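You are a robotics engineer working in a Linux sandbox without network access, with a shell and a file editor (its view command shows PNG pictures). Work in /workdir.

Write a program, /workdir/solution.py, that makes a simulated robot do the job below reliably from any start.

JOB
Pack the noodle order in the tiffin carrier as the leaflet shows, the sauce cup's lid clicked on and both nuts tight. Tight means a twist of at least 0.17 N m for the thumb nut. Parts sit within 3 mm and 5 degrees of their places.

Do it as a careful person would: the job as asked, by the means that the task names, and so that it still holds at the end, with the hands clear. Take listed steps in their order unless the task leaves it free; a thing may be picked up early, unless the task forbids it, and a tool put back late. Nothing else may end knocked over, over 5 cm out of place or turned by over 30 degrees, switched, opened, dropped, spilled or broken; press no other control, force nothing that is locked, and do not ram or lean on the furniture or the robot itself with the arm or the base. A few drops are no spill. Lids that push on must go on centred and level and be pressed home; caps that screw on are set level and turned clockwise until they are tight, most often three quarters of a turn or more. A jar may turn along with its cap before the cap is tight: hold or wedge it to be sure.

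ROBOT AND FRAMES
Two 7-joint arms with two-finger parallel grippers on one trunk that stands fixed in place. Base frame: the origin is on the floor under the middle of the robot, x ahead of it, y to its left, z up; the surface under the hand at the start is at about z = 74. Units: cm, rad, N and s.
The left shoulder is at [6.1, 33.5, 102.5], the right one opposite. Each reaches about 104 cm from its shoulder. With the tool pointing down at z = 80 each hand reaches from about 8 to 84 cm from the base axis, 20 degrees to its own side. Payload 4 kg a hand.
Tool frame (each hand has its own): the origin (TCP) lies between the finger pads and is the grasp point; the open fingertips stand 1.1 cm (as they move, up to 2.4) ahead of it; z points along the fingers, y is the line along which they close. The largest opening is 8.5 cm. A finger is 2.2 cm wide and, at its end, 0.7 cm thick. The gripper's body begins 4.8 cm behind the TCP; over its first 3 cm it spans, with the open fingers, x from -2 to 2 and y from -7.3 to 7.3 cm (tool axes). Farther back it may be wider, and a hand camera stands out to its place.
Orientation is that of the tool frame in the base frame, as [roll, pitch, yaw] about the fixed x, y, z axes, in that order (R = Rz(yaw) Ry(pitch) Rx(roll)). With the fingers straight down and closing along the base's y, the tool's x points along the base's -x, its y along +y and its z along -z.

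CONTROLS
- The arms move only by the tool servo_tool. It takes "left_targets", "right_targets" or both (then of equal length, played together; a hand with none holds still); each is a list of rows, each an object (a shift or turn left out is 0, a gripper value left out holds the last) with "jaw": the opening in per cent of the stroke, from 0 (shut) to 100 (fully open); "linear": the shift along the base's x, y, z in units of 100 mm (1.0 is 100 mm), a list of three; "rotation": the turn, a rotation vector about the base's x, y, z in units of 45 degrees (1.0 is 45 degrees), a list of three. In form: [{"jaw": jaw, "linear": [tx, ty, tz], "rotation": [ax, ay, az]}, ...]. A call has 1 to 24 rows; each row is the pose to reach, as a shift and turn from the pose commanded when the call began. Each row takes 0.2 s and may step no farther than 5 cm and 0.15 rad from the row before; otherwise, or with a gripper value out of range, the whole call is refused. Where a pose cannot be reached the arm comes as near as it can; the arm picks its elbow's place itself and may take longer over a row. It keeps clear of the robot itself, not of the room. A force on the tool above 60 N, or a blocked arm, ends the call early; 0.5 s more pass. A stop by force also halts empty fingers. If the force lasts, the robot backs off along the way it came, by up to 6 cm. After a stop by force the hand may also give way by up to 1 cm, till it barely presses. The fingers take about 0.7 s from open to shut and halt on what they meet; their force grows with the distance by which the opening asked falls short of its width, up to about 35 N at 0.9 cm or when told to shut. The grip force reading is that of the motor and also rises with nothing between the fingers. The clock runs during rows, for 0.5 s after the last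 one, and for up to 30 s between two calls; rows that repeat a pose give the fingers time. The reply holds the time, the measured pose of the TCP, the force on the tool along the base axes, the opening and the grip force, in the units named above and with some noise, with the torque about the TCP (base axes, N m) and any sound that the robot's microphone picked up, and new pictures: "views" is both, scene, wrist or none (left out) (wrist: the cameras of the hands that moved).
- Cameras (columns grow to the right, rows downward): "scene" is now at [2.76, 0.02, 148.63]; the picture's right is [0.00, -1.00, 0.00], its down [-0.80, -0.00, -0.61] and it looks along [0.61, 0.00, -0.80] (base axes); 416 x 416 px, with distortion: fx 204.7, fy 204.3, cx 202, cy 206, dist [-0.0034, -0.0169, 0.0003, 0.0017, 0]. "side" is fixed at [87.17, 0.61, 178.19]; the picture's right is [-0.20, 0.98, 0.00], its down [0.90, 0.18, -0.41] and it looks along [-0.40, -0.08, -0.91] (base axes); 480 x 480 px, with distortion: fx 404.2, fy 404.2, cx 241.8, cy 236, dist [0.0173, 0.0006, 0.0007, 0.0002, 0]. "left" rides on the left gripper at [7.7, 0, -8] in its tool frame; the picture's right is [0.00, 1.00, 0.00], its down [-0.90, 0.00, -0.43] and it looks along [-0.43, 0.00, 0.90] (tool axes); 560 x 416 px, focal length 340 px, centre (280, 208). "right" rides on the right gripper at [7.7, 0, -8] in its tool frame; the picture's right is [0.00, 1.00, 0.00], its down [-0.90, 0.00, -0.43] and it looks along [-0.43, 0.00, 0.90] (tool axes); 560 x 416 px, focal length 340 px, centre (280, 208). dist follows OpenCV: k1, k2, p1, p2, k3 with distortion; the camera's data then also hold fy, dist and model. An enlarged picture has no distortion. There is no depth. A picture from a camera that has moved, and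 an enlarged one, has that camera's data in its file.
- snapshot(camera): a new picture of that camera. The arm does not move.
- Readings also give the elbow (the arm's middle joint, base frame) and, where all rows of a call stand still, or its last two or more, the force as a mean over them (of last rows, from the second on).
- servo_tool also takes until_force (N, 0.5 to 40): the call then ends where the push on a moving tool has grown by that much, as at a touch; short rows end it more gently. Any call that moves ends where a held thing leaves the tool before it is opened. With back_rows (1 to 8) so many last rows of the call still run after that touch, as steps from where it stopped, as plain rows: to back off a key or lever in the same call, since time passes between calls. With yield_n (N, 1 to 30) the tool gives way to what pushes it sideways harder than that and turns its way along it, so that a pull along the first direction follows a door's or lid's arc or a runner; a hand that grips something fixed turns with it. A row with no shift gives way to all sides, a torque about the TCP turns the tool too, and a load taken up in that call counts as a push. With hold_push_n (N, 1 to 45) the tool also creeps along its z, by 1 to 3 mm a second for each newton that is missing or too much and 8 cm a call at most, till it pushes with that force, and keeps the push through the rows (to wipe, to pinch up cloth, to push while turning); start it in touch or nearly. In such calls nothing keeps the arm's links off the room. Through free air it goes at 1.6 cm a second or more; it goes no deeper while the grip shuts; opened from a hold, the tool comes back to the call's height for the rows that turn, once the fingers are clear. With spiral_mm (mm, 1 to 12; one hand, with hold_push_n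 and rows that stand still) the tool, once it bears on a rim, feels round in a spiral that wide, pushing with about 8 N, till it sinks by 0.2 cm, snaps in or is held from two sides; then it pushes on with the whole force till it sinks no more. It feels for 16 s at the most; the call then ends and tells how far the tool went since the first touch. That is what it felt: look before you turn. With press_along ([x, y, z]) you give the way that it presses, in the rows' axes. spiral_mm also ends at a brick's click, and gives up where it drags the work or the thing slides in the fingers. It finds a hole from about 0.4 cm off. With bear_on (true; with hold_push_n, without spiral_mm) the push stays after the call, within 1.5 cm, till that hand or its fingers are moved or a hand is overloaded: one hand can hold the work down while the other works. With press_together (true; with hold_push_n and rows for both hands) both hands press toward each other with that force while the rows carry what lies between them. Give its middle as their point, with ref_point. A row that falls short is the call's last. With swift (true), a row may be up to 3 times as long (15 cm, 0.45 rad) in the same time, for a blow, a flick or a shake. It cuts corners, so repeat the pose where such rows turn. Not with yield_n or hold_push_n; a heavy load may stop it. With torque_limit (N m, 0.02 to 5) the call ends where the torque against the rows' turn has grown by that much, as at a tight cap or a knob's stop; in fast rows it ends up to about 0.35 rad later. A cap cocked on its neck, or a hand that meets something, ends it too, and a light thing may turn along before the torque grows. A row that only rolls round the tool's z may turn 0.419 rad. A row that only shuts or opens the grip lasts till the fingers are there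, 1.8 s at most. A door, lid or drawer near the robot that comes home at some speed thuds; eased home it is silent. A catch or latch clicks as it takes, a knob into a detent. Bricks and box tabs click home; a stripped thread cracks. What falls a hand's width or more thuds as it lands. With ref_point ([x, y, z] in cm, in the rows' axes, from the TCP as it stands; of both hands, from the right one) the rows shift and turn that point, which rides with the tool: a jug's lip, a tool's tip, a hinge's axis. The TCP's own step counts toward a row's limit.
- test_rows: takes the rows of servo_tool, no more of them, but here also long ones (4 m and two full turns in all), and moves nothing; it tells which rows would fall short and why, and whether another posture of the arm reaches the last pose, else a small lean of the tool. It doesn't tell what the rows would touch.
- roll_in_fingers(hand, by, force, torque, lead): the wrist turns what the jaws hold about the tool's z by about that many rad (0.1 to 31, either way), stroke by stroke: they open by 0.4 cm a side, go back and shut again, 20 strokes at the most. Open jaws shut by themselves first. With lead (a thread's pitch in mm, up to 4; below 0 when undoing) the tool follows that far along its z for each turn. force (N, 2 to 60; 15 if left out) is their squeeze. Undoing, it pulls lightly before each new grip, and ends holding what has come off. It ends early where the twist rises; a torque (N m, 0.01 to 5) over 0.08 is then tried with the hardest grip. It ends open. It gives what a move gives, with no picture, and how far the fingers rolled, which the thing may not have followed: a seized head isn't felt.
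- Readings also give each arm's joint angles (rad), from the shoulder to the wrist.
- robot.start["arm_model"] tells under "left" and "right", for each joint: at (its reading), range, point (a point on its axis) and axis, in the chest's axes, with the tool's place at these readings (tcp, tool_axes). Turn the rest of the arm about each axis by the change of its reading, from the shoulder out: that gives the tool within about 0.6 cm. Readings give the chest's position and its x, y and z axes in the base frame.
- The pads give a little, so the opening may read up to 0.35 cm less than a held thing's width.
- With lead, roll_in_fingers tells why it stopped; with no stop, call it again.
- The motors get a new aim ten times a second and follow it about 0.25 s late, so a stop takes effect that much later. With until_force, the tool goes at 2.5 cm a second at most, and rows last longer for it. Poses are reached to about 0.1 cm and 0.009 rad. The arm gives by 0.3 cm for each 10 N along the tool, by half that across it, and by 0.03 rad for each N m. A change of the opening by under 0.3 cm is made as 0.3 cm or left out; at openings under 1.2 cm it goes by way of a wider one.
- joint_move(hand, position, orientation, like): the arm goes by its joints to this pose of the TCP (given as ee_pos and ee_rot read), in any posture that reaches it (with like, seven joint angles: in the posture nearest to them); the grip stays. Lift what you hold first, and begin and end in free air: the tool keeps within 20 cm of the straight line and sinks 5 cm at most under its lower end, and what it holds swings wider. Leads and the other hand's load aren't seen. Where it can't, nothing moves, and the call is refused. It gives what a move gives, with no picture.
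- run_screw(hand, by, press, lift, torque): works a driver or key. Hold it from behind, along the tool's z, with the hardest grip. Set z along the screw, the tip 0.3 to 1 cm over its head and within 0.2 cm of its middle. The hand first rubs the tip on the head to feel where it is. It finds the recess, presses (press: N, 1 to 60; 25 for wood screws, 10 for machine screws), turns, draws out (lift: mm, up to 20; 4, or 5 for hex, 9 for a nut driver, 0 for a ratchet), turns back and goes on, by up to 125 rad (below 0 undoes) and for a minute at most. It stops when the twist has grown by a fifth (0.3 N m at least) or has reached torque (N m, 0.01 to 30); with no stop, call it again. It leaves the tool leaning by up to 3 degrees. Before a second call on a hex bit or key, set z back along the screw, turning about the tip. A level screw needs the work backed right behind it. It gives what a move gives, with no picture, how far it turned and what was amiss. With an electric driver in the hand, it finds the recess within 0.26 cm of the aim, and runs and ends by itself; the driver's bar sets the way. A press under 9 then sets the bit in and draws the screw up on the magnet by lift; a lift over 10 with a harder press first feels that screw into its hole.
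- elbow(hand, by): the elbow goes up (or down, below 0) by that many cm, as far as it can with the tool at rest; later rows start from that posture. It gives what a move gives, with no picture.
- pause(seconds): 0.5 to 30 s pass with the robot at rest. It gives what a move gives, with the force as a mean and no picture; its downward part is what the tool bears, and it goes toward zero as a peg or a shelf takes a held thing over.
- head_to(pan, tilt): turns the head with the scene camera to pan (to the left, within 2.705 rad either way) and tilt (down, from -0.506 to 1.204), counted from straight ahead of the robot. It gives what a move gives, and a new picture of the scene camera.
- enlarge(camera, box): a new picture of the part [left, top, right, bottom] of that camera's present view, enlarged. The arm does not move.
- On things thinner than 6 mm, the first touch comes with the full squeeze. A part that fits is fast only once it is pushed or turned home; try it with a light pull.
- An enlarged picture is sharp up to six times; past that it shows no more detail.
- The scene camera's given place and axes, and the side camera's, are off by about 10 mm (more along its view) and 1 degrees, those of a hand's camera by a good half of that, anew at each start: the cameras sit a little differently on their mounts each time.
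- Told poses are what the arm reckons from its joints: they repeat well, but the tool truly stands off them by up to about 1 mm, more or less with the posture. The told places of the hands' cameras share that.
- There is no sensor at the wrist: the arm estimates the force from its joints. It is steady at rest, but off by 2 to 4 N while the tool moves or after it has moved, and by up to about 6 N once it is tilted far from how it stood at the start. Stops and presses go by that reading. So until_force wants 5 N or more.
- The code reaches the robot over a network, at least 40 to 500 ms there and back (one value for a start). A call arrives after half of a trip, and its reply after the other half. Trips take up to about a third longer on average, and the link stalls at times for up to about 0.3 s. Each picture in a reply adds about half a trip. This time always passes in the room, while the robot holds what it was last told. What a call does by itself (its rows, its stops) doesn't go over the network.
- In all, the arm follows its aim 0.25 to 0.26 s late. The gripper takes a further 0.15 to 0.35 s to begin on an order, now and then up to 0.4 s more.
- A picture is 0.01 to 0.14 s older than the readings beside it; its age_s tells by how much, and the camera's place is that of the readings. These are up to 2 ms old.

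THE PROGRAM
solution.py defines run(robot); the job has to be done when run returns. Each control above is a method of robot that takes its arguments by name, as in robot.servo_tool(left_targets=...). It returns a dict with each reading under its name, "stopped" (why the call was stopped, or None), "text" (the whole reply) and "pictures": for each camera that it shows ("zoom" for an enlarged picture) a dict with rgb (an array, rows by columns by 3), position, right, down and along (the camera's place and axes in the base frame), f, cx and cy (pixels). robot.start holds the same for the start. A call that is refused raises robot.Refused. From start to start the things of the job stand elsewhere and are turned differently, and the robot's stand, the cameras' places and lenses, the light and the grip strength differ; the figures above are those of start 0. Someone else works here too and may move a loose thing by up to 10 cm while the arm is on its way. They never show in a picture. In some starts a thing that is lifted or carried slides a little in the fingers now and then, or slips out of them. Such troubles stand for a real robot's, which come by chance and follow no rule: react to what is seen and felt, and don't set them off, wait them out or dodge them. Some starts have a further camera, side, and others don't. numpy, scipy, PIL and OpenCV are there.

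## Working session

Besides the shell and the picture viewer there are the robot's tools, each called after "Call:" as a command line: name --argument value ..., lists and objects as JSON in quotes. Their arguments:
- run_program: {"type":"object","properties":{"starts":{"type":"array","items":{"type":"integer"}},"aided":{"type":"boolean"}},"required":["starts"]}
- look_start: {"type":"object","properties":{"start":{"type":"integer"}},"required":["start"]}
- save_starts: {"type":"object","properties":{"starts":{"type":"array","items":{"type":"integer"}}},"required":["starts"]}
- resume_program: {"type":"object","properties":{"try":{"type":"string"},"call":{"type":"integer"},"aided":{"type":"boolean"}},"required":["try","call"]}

Start 0 reads:
time: 0.0
left_ee_pos: [44.9, 9.96, 105.88]
left_ee_rot: [-3.142, 0.002, 3.14]
left_wrist_force: [0.0, 0.0, 0.0]
left_torque: [0.0, 0.0, 0.0]
left_opening: 8.52
left_gripper_force: 0.1
left_joint angles: [0.248, 0.377, -0.426, 1.384, 0.155, 1.41, 2.471]
left_elbow: [20.9, 29.82, 141.7]
right_ee_pos: [56.45, -44.64, 100.11]
right_ee_rot: [3.141, 0.002, 3.141]
right_wrist_force: [0.0, 0.0, 0.0]
right_torque: [0.0, 0.0, 0.0]
right_opening: 8.52
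right_gripper_force: 0.1
right_joint angles: [0.347, 0.71, 1.126, 1.316, -0.632, 1.489, -2.421]
right_elbow: [32.5, -24.39, 133.99]
chest position: [0.01, 0.0, 102.49]
chest axes: [[1.0, -0.0002, 0.0], [0.0002, 1.0, 0.0], [0.0, 0.0, 1.0]]
head pan, tilt: [0.002, 0.92]
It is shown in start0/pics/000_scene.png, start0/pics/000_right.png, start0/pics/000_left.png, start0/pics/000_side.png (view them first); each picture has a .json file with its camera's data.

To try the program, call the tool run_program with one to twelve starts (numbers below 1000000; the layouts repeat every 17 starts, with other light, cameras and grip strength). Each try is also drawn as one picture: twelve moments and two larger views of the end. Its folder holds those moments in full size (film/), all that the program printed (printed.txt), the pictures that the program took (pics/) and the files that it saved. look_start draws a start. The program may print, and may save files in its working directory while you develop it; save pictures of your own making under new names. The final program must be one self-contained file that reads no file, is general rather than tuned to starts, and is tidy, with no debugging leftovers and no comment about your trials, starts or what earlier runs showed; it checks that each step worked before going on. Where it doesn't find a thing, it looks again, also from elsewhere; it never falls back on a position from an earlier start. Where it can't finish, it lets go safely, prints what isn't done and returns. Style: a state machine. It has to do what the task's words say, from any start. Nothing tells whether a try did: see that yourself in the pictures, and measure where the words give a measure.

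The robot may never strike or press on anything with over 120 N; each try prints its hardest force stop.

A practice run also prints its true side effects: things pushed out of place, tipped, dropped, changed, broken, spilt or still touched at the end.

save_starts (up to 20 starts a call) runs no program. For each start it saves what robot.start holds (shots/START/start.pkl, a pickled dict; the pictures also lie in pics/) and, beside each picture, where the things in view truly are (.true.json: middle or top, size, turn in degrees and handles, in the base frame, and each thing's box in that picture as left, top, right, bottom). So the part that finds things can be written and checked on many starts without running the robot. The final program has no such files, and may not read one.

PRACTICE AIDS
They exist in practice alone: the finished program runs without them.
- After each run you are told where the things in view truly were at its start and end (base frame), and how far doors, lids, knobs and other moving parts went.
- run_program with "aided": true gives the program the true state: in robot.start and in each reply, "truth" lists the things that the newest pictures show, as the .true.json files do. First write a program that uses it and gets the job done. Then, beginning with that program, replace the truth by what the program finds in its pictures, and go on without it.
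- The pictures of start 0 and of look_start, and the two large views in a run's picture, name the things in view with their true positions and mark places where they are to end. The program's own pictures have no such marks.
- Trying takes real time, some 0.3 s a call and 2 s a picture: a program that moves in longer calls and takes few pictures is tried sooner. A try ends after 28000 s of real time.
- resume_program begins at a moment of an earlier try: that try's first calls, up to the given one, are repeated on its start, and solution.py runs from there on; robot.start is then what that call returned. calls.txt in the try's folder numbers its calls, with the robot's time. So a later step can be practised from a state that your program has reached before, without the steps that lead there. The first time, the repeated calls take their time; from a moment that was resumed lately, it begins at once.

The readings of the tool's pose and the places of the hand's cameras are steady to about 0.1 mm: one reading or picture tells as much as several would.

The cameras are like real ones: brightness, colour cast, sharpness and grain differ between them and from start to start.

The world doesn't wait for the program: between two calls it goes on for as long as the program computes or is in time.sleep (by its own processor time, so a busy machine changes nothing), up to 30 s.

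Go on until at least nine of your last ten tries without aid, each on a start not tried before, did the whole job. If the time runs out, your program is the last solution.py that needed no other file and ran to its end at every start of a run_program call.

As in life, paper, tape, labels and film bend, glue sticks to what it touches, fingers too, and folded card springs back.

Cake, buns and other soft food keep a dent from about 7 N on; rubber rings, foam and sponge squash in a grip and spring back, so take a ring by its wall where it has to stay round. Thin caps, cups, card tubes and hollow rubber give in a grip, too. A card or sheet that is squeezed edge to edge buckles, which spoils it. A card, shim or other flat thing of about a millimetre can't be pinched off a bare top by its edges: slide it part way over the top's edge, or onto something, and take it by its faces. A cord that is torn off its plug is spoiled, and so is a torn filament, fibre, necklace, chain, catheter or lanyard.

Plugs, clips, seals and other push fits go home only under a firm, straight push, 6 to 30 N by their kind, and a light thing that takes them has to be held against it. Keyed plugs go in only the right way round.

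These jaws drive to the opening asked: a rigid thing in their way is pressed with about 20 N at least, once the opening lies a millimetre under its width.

```bash
cd /workdir; ls -laR . | head -60; cat start0/pics/*.json; nproc; free -g; python3 -c "import cv2, numpy, scipy; print(cv2.__version__, numpy.__version__, scipy.__version__)"
```

```text
.:
total 16
drwxr-xr-x  4 agent agent 4096 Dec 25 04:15 .
drwxr-xr-x 22 root  root  4096 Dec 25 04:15 ..
drwxr-xr-x  2 agent agent 4096 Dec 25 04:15 pics
drwxr-xr-x  3 agent agent 4096 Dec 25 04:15 start0

./pics:
total 8
drwxr-xr-x 2 agent agent 4096 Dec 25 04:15 .
drwxr-xr-x 4 agent agent 4096 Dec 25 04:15 ..

./start0:
total 12
drwxr-xr-x 3 agent agent 4096 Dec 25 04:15 .
drwxr-xr-x 4 agent agent 4096 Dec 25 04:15 ..
drwxr-xr-x 2 agent agent 4096 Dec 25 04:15 pics

./start0/pics:
total 1168
drwxr-xr-x 2 agent agent   4096 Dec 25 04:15 .
drwxr-xr-x 3 agent agent   4096 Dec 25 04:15 ..
-rw-r--r-- 1 agent agent    191 Jan  1  1970 000_left.json
-rw-r--r-- 1 agent agent 279469 Jan  1  1970 000_left.png
-rw-r--r-- 1 agent agent    196 Jan  1  1970 000_right.json
-rw-r--r-- 1 agent agent 262546 Jan  1  1970 000_right.png
-rw-r--r-- 1 agent agent    270 Jan  1  1970 000_scene.json
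-rw-r--r-- 1 agent agent 260145 Jan  1  1970 000_scene.png
-rw-r--r-- 1 agent agent    271 Jan  1  1970 000_side.json
-rw-r--r-- 1 agent agent 358826 Jan  1  1970 000_side.png
{"position": [37.16, 10.09, 113.86], "right": [0.0011, 1.0, -0.0], "down": [0.9017, -0.001, 0.4323], "along": [0.4323, -0.0005, -0.9017], "f": 340.1, "cx": 280.0, "cy": 208.0, "age_s": 0.021}{"position": [48.75, -44.57, 108.11], "right": [0.0007, 1.0, -0.0003], "down": [0.9022, -0.0005, 0.4312], "along": [0.4312, -0.0006, -0.9022], "f": 340.1, "cx": 280.0, "cy": 208.0, "age_s": 0.045}{"position": [2.76, 0.02, 148.63], "right": [0.0021, -1.0, 0.0], "down": [-0.7958, -0.0017, -0.6056], "along": [0.6056, 0.0013, -0.7958], "f": 204.7, "cx": 202.0, "cy": 206.0, "fy": 204.3, "dist": [-0.0034, -0.0169, 0.0003, 0.0017, 0], "model": "radial", "age_s": 0.039}{"position": [87.17, 0.61, 178.19], "right": [-0.1956, 0.9807, 0.0], "down": [0.8955, 0.1786, -0.4076], "along": [-0.3997, -0.0797, -0.9132], "f": 404.2, "cx": 241.8, "cy": 236.0, "fy": 404.2, "dist": [0.0173, 0.0006, 0.0007, 0.0002, 0], "model": "radial", "age_s": 0.02}2
               total        used        free      shared  buff/cache   available
Mem:               3           0           3           0           0           3
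Swap:              0           0           0
4.12.0 2.3.5 1.16.1
```

View /workdir/start0/pics/000_scene.png

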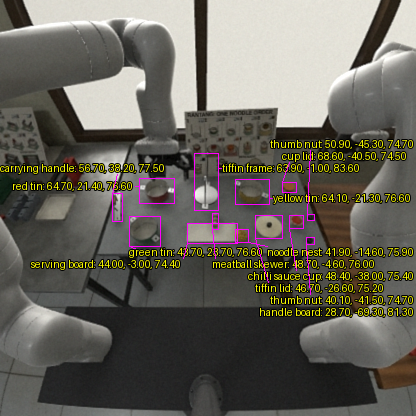

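View /workdir/start0/pics/000_right.png

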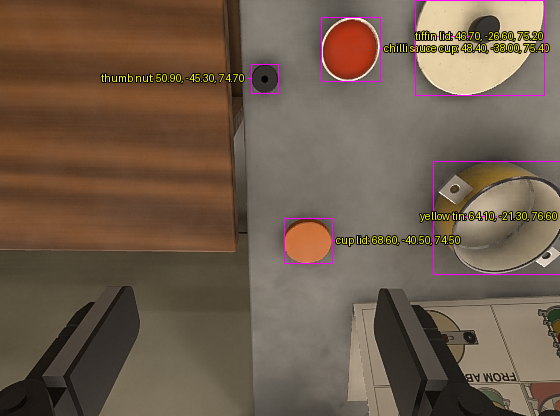

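View /workdir/start0/pics/000_left.png

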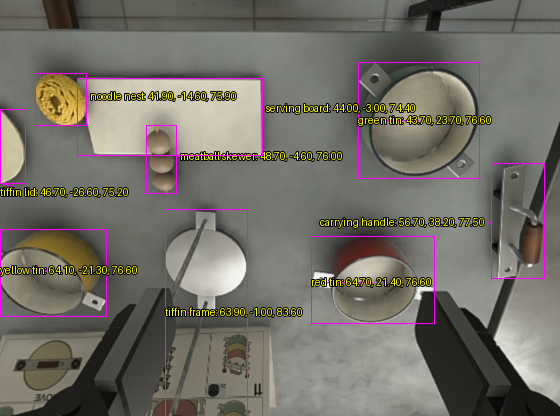

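View /workdir/start0/pics/000_side.png

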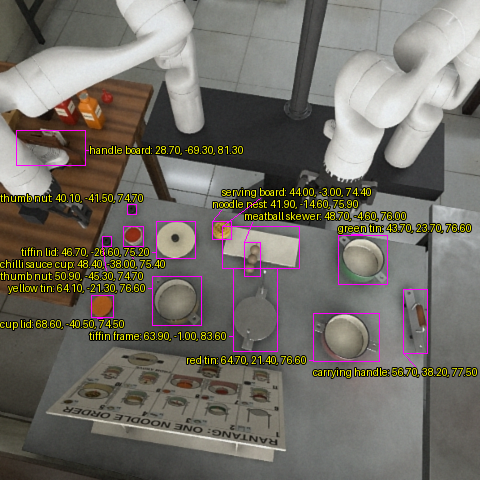

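Call:
save_starts --starts '[0,1,2,3,4,5,6,7,8,9,10,11,12,13,14,15,16]'

```text
shots/0: start.pkl, pics/000_scene.true.json, pics/000_right.true.json, pics/000_left.true.json, pics/000_side.true.json
shots/1: start.pkl, pics/000_scene.true.json, pics/000_right.true.json, pics/000_left.true.json, pics/000_side.true.json
shots/2: start.pkl, pics/000_scene.true.json, pics/000_right.true.json, pics/000_left.true.json, pics/000_side.true.json
shots/3: start.pkl, pics/000_scene.true.json, pics/000_right.true.json, pics/000_left.true.json, pics/000_side.true.json
shots/4: start.pkl, pics/000_scene.true.json, pics/000_right.true.json, pics/000_left.true.json, pics/000_side.true.json
shots/5: start.pkl, pics/000_scene.true.json, pics/000_right.true.json, pics/000_left.true.json, pics/000_side.true.json
shots/6: start.pkl, pics/000_scene.true.json, pics/000_right.true.json, pics/000_left.true.json, pics/000_side.true.json
shots/7: start.pkl, pics/000_scene.true.json, pics/000_right.true.json, pics/000_left.true.json, pics/000_side.true.json
shots/8: start.pkl, pics/000_scene.true.json, pics/000_right.true.json, pics/000_left.true.json, pics/000_side.true.json
shots/9: start.pkl, pics/000_scene.true.json, pics/000_right.true.json, pics/000_left.true.json, pics/000_side.true.json
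shots/10: start.pkl, pics/000_scene.true.json, pics/000_right.true.json, pics/000_left.true.json, pics/000_side.true.json
shots/11: start.pkl, pics/000_scene.true.json, pics/000_right.true.json, pics/000_left.true.json, pics/000_side.true.json
shots/12: start.pkl, pics/000_scene.true.json, pics/000_right.true.json, pics/000_left.true.json, pics/000_side.true.json
shots/13: start.pkl, pics/000_scene.true.json, pics/000_right.true.json, pics/000_left.true.json, pics/000_side.true.json
shots/14: start.pkl, pics/000_scene.true.json, pics/000_right.true.json, pics/000_left.true.json, pics/000_side.true.json
shots/15: start.pkl, pics/000_scene.true.json, pics/000_right.true.json, pics/000_left.true.json, pics/000_side.true.json
shots/16: start.pkl, pics/000_scene.true.json, pics/000_right.true.json, pics/000_left.true.json, pics/000_side.true.json
```

Call:
look_start --start 1

```text
time: 0.0
left_ee_pos: [44.41, 11.82, 104.71]
left_ee_rot: [3.141, 0.0, 3.142]
left_wrist_force: [0.0, 0.0, 0.0]
left_torque: [0.0, 0.0, 0.0]
left_opening: 8.51
left_gripper_force: 0.0
left_joint angles: [0.063, 0.389, -0.649, 1.452, 0.236, 1.379, 2.421]
left_elbow: [21.7, 32.71, 141.48]
right_ee_pos: [46.37, -28.49, 104.61]
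right_ee_rot: [-3.141, 0.0, 3.14]
right_wrist_force: [0.0, 0.0, 0.0]
right_torque: [0.0, 0.0, 0.0]
right_opening: 8.51
right_gripper_force: 0.0
right_joint angles: [-0.728, 0.632, -1.454, 1.548, 0.628, 1.52, 2.403]
right_elbow: [23.4, -50.0, 136.8]
chest position: [-0.01, -0.01, 102.49]
chest axes: [[1.0, -0.0002, 0.0], [0.0002, 1.0, 0.0], [0.0, 0.0, 1.0]]
head pan, tilt: [-0.038, 0.97]
pictures: runs/002_start1/pics/000_scene.png, runs/002_start1/pics/000_right.png, runs/002_start1/pics/000_left.png, runs/002_start1/pics/000_side.png
```

```bash
cd /workdir; ls shots/0 shots/0/pics; for c in scene side left right; do cat shots/0/pics/000_$c.true.json; echo; done; python3 -c "
import pickle
d=pickle.load(open('shots/0/start.pkl','rb'))
for k,v in d.items():
    if k=='pictures':
        for c,p in v.items(): print(c,{a:(b if a!='rgb' else b.shape) for a,b in p.items()})
    else: print(k,':',v)
"
```

```text
shots/0:
pics
start.pkl

shots/0/pics:
000_left.json
000_left.png
000_left.true.json
000_right.json
000_right.png
000_right.true.json
000_scene.json
000_scene.png
000_scene.true.json
000_side.json
000_side.png
000_side.true.json
{"time_s": 0.0, "things": [{"name": "tiffin frame", "centre": [63.9, -1.0, 83.6], "size": [16.2, 11.2, 19.3], "yaw": -5.0, "tilt": 0, "foot_top_z": [74.0, 93.3], "box": [194, 153, 218, 210]}, {"name": "green tin", "centre": [43.7, 23.7, 76.6], "size": [15.8, 10.8, 5.2], "yaw": 50.0, "tilt": 0, "foot_top_z": [74.0, 79.2], "box": [129, 216, 160, 246]}, {"name": "yellow tin", "centre": [64.1, -21.3, 76.6], "size": [15.8, 10.8, 5.2], "yaw": -123.0, "tilt": 0, "foot_top_z": [74.0, 79.2], "box": [235, 179, 269, 204]}, {"name": "red tin", "centre": [64.7, 21.4, 76.6], "size": [15.8, 10.8, 5.2], "yaw": -98.0, "tilt": 0, "foot_top_z": [74.0, 79.2],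 "box": [139, 178, 174, 203]}, {"name": "meatball skewer", "centre": [48.7, -4.6, 76.0], "size": [9.2, 2.6, 2.6], "yaw": -5.0, "tilt": 14, "foot_top_z": [73.6, 78.4], "box": [212, 213, 218, 229]}, {"name": "noodle nest", "centre": [41.9, -14.6, 75.9], "size": [5.3, 5.2, 2.9], "yaw": 68.0, "tilt": 14, "foot_top_z": [73.7, 78.1], "box": [235, 229, 248, 242]}, {"name": "chilli sauce cup", "centre": [48.4, -38.0, 75.4], "size": [4.9, 4.9, 2.8], "yaw": -62.0, "tilt": 0, "foot_top_z": [74.0, 76.8], "box": [289, 215, 303, 228]}, {"name": "tiffin lid", "centre": [46.7, -26.6, 75.2], "size": [10.8, 10.8, 2.4], "yaw": 168.0, "tilt": 0, "foot_top_z": [74.0, 76.4], "box": [255, 215, 282, 238]}, {"name": "carrying handle", "centre": [56.7, 38.2, 77.5], "size": [16.0, 2.4, 7.0], "yaw": -167.0, "tilt": 0, "foot_top_z": [74.0, 81.0], "box": [112, 193, 122, 221]}, {"name": "cup lid", "centre": [68.6, -40.5, 74.5], "size": [5.5, 5.5, 1.0], "yaw": -67.0, "tilt": 0, "foot_top_z": [74.0, 75.0], "box": [282, 182, 296, 192]}, {"name": "thumb nut", "centre": [40.1, -41.5, 74.7], "size": [2.4, 2.3, 1.4], "yaw": 150.0, "tilt": 0, "foot_top_z": [74.0, 75.4], "box": [306, 237, 314, 244]}, {"name": "thumb nut", "centre": [50.9, -45.3, 74.7], "size": [2.4, 2.3, 1.4], "yaw": -58.0, "tilt": 0, "foot_top_z": [74.0, 75.4], "box": [307, 214, 314, 220]}, {"name": "serving board", "centre": [44.0, -3.0, 74.4], "size": [20.0, 8.5, 0.8], "yaw": -90.0, "tilt": 0, "foot_top_z": [74.0, 74.8], "box": [187, 223, 237, 243]}, {"name": "handle board", "centre": [28.7, -69.3, 81.3], "size": [19.8, 1.2, 11.0], "yaw": -90.0, "tilt": 0, "foot_top_z": [75.8, 86.8], "box": [420, 251, 438, 267]}]}
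{"time_s": 0.0, "things": [{"name": "tiffin frame", "centre": [63.9, -1.0, 83.6], "size": [16.2, 11.2, 19.3], "yaw": -5.0, "tilt": 0, "foot_top_z": [74.0, 93.3], "box": [233, 268, 277, 351]}, {"name": "green tin", "centre": [43.7, 23.7, 76.6], "size": [15.8, 10.8, 5.2], "yaw": 50.0, "tilt": 0, "foot_top_z": [74.0, 79.2], "box": [338, 235, 387, 284]}, {"name": "yellow tin", "centre": [64.1, -21.3, 76.6], "size": [15.8, 10.8, 5.2], "yaw": -123.0, "tilt": 0, "foot_top_z": [74.0, 79.2], "box": [152, 276, 201, 325]}, {"name": "red tin", "centre": [64.7, 21.4, 76.6], "size": [15.8, 10.8, 5.2], "yaw": -98.0, "tilt": 0, "foot_top_z": [74.0, 79.2], "box": [313, 313, 379, 361]}, {"name": "meatball skewer", "centre": [48.7, -4.6, 76.0], "size": [9.2, 2.6, 2.6], "yaw": -5.0, "tilt": 14, "foot_top_z": [73.6, 78.4], "box": [244, 242, 260, 276]}, {"name": "noodle nest", "centre": [41.9, -14.6, 75.9], "size": [5.3, 5.2, 2.9], "yaw": 68.0, "tilt": 14, "foot_top_z": [73.7, 78.1], "box": [212, 221, 231, 239]}, {"name": "chilli sauce cup", "centre": [48.4, -38.0, 75.4], "size": [4.9, 4.9, 2.8], "yaw": -62.0, "tilt": 0, "foot_top_z": [74.0, 76.8], "box": [123, 226, 143, 246]}, {"name": "tiffin lid", "centre": [46.7, -26.6, 75.2], "size": [10.8, 10.8, 2.4], "yaw": 168.0, "tilt": 0, "foot_top_z": [74.0, 76.4], "box": [156, 221, 195, 258]}, {"name": "carrying handle", "centre": [56.7, 38.2, 77.5], "size": [16.0, 2.4, 7.0], "yaw": -167.0, "tilt": 0, "foot_top_z": [74.0, 81.0], "box": [403, 289, 427, 353]}, {"name": "cup lid", "centre": [68.6, -40.5, 74.5], "size": [5.5, 5.5, 1.0], "yaw": -67.0, "tilt": 0, "foot_top_z": [74.0, 75.0], "box": [91, 295, 113, 317]}, {"name": "thumb nut", "centre": [40.1, -41.5, 74.7], "size": [2.4, 2.3, 1.4], "yaw": 150.0, "tilt": 0, "foot_top_z": [74.0, 75.4], "box":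 [127, 204, 136, 214]}, {"name": "thumb nut", "centre": [50.9, -45.3, 74.7], "size": [2.4, 2.3, 1.4], "yaw": -58.0, "tilt": 0, "foot_top_z": [74.0, 75.4], "box": [102, 236, 111, 246]}, {"name": "serving board", "centre": [44.0, -3.0, 74.4], "size": [20.0, 8.5, 0.8], "yaw": -90.0, "tilt": 0, "foot_top_z": [74.0, 74.8], "box": [222, 226, 299, 268]}, {"name": "handle board", "centre": [28.7, -69.3, 81.3], "size": [19.8, 1.2, 11.0], "yaw": -90.0, "tilt": 0, "foot_top_z": [75.8, 86.8], "box": [16, 130, 85, 165]}]}
{"time_s": 0.0, "things": [{"name": "tiffin frame", "centre": [63.9, -1.0, 83.6], "size": [16.2, 11.2, 19.3], "yaw": -5.0, "tilt": 0, "foot_top_z": [74.0, 93.3], "box": [165, 209, 247, 416]}, {"name": "green tin", "centre": [43.7, 23.7, 76.6], "size": [15.8, 10.8, 5.2], "yaw": 50.0, "tilt": 0, "foot_top_z": [74.0, 79.2], "box": [358, 62, 479, 178]}, {"name": "yellow tin", "centre": [64.1, -21.3, 76.6], "size": [15.8, 10.8, 5.2], "yaw": -123.0, "tilt": 0, "foot_top_z": [74.0, 79.2], "box": [0, 229, 106, 316]}, {"name": "red tin", "centre": [64.7, 21.4, 76.6], "size": [15.8, 10.8, 5.2], "yaw": -98.0, "tilt": 0, "foot_top_z": [74.0, 79.2], "box": [311, 236, 434, 323]}, {"name": "meatball skewer", "centre": [48.7, -4.6, 76.0], "size": [9.2, 2.6, 2.6], "yaw": -5.0, "tilt": 14, "foot_top_z": [73.6, 78.4], "box": [146, 125, 176, 193]}, {"name": "noodle nest", "centre": [41.9, -14.6, 75.9], "size": [5.3, 5.2, 2.9], "yaw": 68.0, "tilt": 14, "foot_top_z": [73.7, 78.1], "box": [35, 73, 86, 125]}, {"name": "chilli sauce cup", "centre": [48.4, -38.0, 75.4], "size": [4.9, 4.9, 2.8], "yaw": -62.0, "tilt": 0, "foot_top_z": [74.0, 76.8]}, {"name": "tiffin lid", "centre": [46.7, -26.6, 75.2], "size": [10.8, 10.8, 2.4], "yaw": 168.0, "tilt": 0, "foot_top_z": [74.0, 76.4], "box": [0, 109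, 25, 183]}, {"name": "carrying handle", "centre": [56.7, 38.2, 77.5], "size": [16.0, 2.4, 7.0], "yaw": -167.0, "tilt": 0, "foot_top_z": [74.0, 81.0], "box": [491, 163, 544, 278]}, {"name": "cup lid", "centre": [68.6, -40.5, 74.5], "size": [5.5, 5.5, 1.0], "yaw": -67.0, "tilt": 0, "foot_top_z": [74.0, 75.0]}, {"name": "thumb nut", "centre": [40.1, -41.5, 74.7], "size": [2.4, 2.3, 1.4], "yaw": 150.0, "tilt": 0, "foot_top_z": [74.0, 75.4]}, {"name": "thumb nut", "centre": [50.9, -45.3, 74.7], "size": [2.4, 2.3, 1.4], "yaw": -58.0, "tilt": 0, "foot_top_z": [74.0, 75.4]}, {"name": "serving board", "centre": [44.0, -3.0, 74.4], "size": [20.0, 8.5, 0.8], "yaw": -90.0, "tilt": 0, "foot_top_z": [74.0, 74.8], "box": [77, 78, 262, 155]}, {"name": "handle board", "centre": [28.7, -69.3, 81.3], "size": [19.8, 1.2, 11.0], "yaw": -90.0, "tilt": 0, "foot_top_z": [75.8, 86.8]}]}
{"time_s": 0.0, "things": [{"name": "tiffin frame", "centre": [63.9, -1.0, 83.6], "size": [16.2, 11.2, 19.3], "yaw": -5.0, "tilt": 0, "foot_top_z": [74.0, 93.3]}, {"name": "green tin", "centre": [43.7, 23.7, 76.6], "size": [15.8, 10.8, 5.2], "yaw": 50.0, "tilt": 0, "foot_top_z": [74.0, 79.2]}, {"name": "yellow tin", "centre": [64.1, -21.3, 76.6], "size": [15.8, 10.8, 5.2], "yaw": -123.0, "tilt": 0, "foot_top_z": [74.0, 79.2], "box": [433, 161, 560, 274]}, {"name": "red tin", "centre": [64.7, 21.4, 76.6], "size": [15.8, 10.8, 5.2], "yaw": -98.0, "tilt": 0, "foot_top_z": [74.0, 79.2]}, {"name": "meatball skewer", "centre": [48.7, -4.6, 76.0], "size": [9.2, 2.6, 2.6], "yaw": -5.0, "tilt": 14, "foot_top_z": [73.6, 78.4]}, {"name": "noodle nest", "centre": [41.9, -14.6, 75.9], "size": [5.3, 5.2, 2.9], "yaw": 68.0, "tilt": 14, "foot_top_z": [73.7, 78.1]}, {"name": "chilli sauce cup", "centre": [48.4, -38.0, 75.4], "size":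 [4.9, 4.9, 2.8], "yaw": -62.0, "tilt": 0, "foot_top_z": [74.0, 76.8], "box": [321, 17, 380, 81]}, {"name": "tiffin lid", "centre": [46.7, -26.6, 75.2], "size": [10.8, 10.8, 2.4], "yaw": 168.0, "tilt": 0, "foot_top_z": [74.0, 76.4], "box": [415, 0, 544, 95]}, {"name": "carrying handle", "centre": [56.7, 38.2, 77.5], "size": [16.0, 2.4, 7.0], "yaw": -167.0, "tilt": 0, "foot_top_z": [74.0, 81.0]}, {"name": "cup lid", "centre": [68.6, -40.5, 74.5], "size": [5.5, 5.5, 1.0], "yaw": -67.0, "tilt": 0, "foot_top_z": [74.0, 75.0], "box": [284, 218, 332, 263]}, {"name": "thumb nut", "centre": [40.1, -41.5, 74.7], "size": [2.4, 2.3, 1.4], "yaw": 150.0, "tilt": 0, "foot_top_z": [74.0, 75.4]}, {"name": "thumb nut", "centre": [50.9, -45.3, 74.7], "size": [2.4, 2.3, 1.4], "yaw": -58.0, "tilt": 0, "foot_top_z": [74.0, 75.4], "box": [251, 64, 278, 93]}, {"name": "serving board", "centre": [44.0, -3.0, 74.4], "size": [20.0, 8.5, 0.8], "yaw": -90.0, "tilt": 0, "foot_top_z": [74.0, 74.8]}, {"name": "handle board", "centre": [28.7, -69.3, 81.3], "size": [19.8, 1.2, 11.0], "yaw": -90.0, "tilt": 0, "foot_top_z": [75.8, 86.8]}]}
stopped : None
text : time: 0.0
left_ee_pos: [44.9, 9.96, 105.88]
left_ee_rot: [-3.142, 0.002, 3.14]
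left_wrist_force: [0.0, 0.0, 0.0]
left_torque: [0.0, 0.0, 0.0]
left_opening: 8.52
left_gripper_force: 0.1
left_joint angles: [0.248, 0.377, -0.426, 1.384, 0.155, 1.41, 2.471]
left_elbow: [20.9, 29.82, 141.7]
right_ee_pos: [56.45, -44.64, 100.11]
right_ee_rot: [3.141, 0.002, 3.141]
right_wrist_force: [0.0, 0.0, 0.0]
right_torque: [0.0, 0.0, 0.0]
right_opening: 8.52
right_gripper_force: 0.1
right_joint angles: [0.347, 0.71, 1.126, 1.316, -0.632, 1.489, -2.421]
right_elbow: [32.5, -24.39, 133.99]
chest position: [0.01, 0.0, 102.49]
chest axes: [[1.0, -0.0002, 0.0], [0.0002, 1.0, 0.0], [0.0, 0.0, 1.0]]
head pan, tilt: [0.002, 0.92]
time : 0.0
left_ee_pos : [44.9, 9.96, 105.88]
left_ee_rot : [-3.142, 0.002, 3.14]
left_wrist_force : [0.0, 0.0, 0.0]
left_torque : [0.0, 0.0, 0.0]
left_opening : 8.52
left_gripper_force : 0.1
left_joint angles : [0.248, 0.377, -0.426, 1.384, 0.155, 1.41, 2.471]
left_elbow : [20.9, 29.82, 141.7]
right_ee_pos : [56.45, -44.64, 100.11]
right_ee_rot : [3.141, 0.002, 3.141]
right_wrist_force : [0.0, 0.0, 0.0]
right_torque : [0.0, 0.0, 0.0]
right_opening : 8.52
right_gripper_force : 0.1
right_joint angles : [0.347, 0.71, 1.126, 1.316, -0.632, 1.489, -2.421]
right_elbow : [32.5, -24.39, 133.99]
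chest position : [0.01, 0.0, 102.49]
chest axes : [[1.0, -0.0002, 0.0], [0.0002, 1.0, 0.0], [0.0, 0.0, 1.0]]
head pan, tilt : [0.002, 0.92]
scene {'position': array([2.7600e+00, 2.0000e-02, 1.4863e+02]), 'right': array([ 0.0021, -1.    ,  0.    ]), 'down': array([-0.7958, -0.0017, -0.6056]), 'along': array([ 0.6056,  0.0013, -0.7958]), 'f': 204.7, 'cx': 202.0, 'cy': 206.0, 'fy': 204.3, 'dist': array([-0.0034, -0.0169,  0.0003,  0.0017,  0.    ]), 'model': 'radial', 'age_s': 0.039, 'rgb': (416, 416, 3)}
right {'position': array([ 48.75, -44.57, 108.11]), 'right': array([ 7.e-04,  1.e+00, -3.e-04]), 'down': array([ 9.022e-01, -5.000e-04,  4.312e-01]), 'along': array([ 4.312e-01, -6.000e-04, -9.022e-01]), 'f': 340.1, 'cx': 280.0, 'cy': 208.0, 'age_s': 0.045, 'rgb': (416, 560, 3)}
left {'position': array([ 37.16,  10.09, 113.86]), 'right': array([ 0.0011,  1.    , -0.    ]), 'down': array([ 0.9017, -0.001 ,  0.4323]), 'along': array([ 4.323e-01, -5.000e-04, -9.017e-01]), 'f': 340.1, 'cx': 280.0, 'cy': 208.0, 'age_s': 0.021, 'rgb': (416, 560, 3)}
side {'position': array([ 87.17,   0.61, 178.19]), 'right': array([-0.1956,  0.9807,  0.    ]), 'down': array([ 0.8955,  0.1786, -0.4076]), 'along': array([-0.3997, -0.0797, -0.9132]), 'f': 404.2, 'cx': 241.8, 'cy': 236.0, 'fy': 404.2, 'dist': array([0.0173, 0.0006, 0.0007, 0.0002, 0.    ]), 'model': 'radial', 'age_s': 0.02, 'rgb': (480, 480, 3)}
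arm_model : {'left': {'at': [0.24836, 0.37734, -0.42534, 1.38405, 0.15586, 1.41092, 2.47069], 'range': [[-3.05433, 3.05433], [-2.19911, 2.19911], [-3.05433, 3.05433], [0.03491, 2.53073], [-3.05433, 3.05433], [-2.04204, 2.04204], [-3.05433, 3.05433]], 'point': [[6.0, 33.0, -12.84], [6.13, 33.52, 0.0], [13.8, 32.23, 19.56], [20.94, 29.82, 39.21], [36.67, 16.52, 36.03], [44.85, 9.99, 34.36], [44.88, 9.98, 17.62]], 'axis': [[0.0, 0.0, -1.0], [0.2459, 0.9693, 0.0], [0.3572, -0.0906, 0.9296], [0.5957, 0.7887, -0.152], [0.7732, -0.6144, -0.1573], [0.6223, 0.7828, 0.0012], [0.0022, -0.0002, -1.0]], 'slides': [False, False, False, False, False, False, False], 'tcp': [44.91, 9.97, 3.41], 'tool_axes': [[-1.0, 0.0008, -0.0022], [0.0008, 1.0, -0.0002], [0.0022, -0.0002, -1.0]]}, 'right': {'at': [0.3468, 0.71105, 1.12521, 1.31545, -0.63251, 1.48859, -2.4213], 'range': [[-3.05433, 3.05433], [-2.19911, 2.19911], [-3.05433, 3.05433], [0.03491, 2.53073], [-3.05433, 3.05433], [-2.04204, 2.04204], [-3.05433, 3.05433]], 'point': [[6.0, -33.0, -12.84], [6.18, -33.51, 0.0], [19.31, -29.44, 15.94], [32.54, -24.37, 31.5], [48.47, -37.67, 29.44], [56.41, -44.62, 28.59], [56.44, -44.62, 11.84]], 'axis': [[0.0, 0.0, 1.0], [-0.3399, 0.9405, 0.0], [-0.6138, -0.2218, -0.7577], [0.4965, 0.6377, -0.5889], [-0.7489, 0.6577, 0.0809], [0.6599, 0.7513, 0.0004], [-0.0012, 0.0005, 1.0]], 'slides': [False, False, False, False, False, False, False], 'tcp': [56.46, -44.63, -2.36], 'tool_axes': [[-1.0, 0.0003, -0.0012], [0.0003, 1.0, -0.0005], [0.0012, -0.0005, -1.0]]}}
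```

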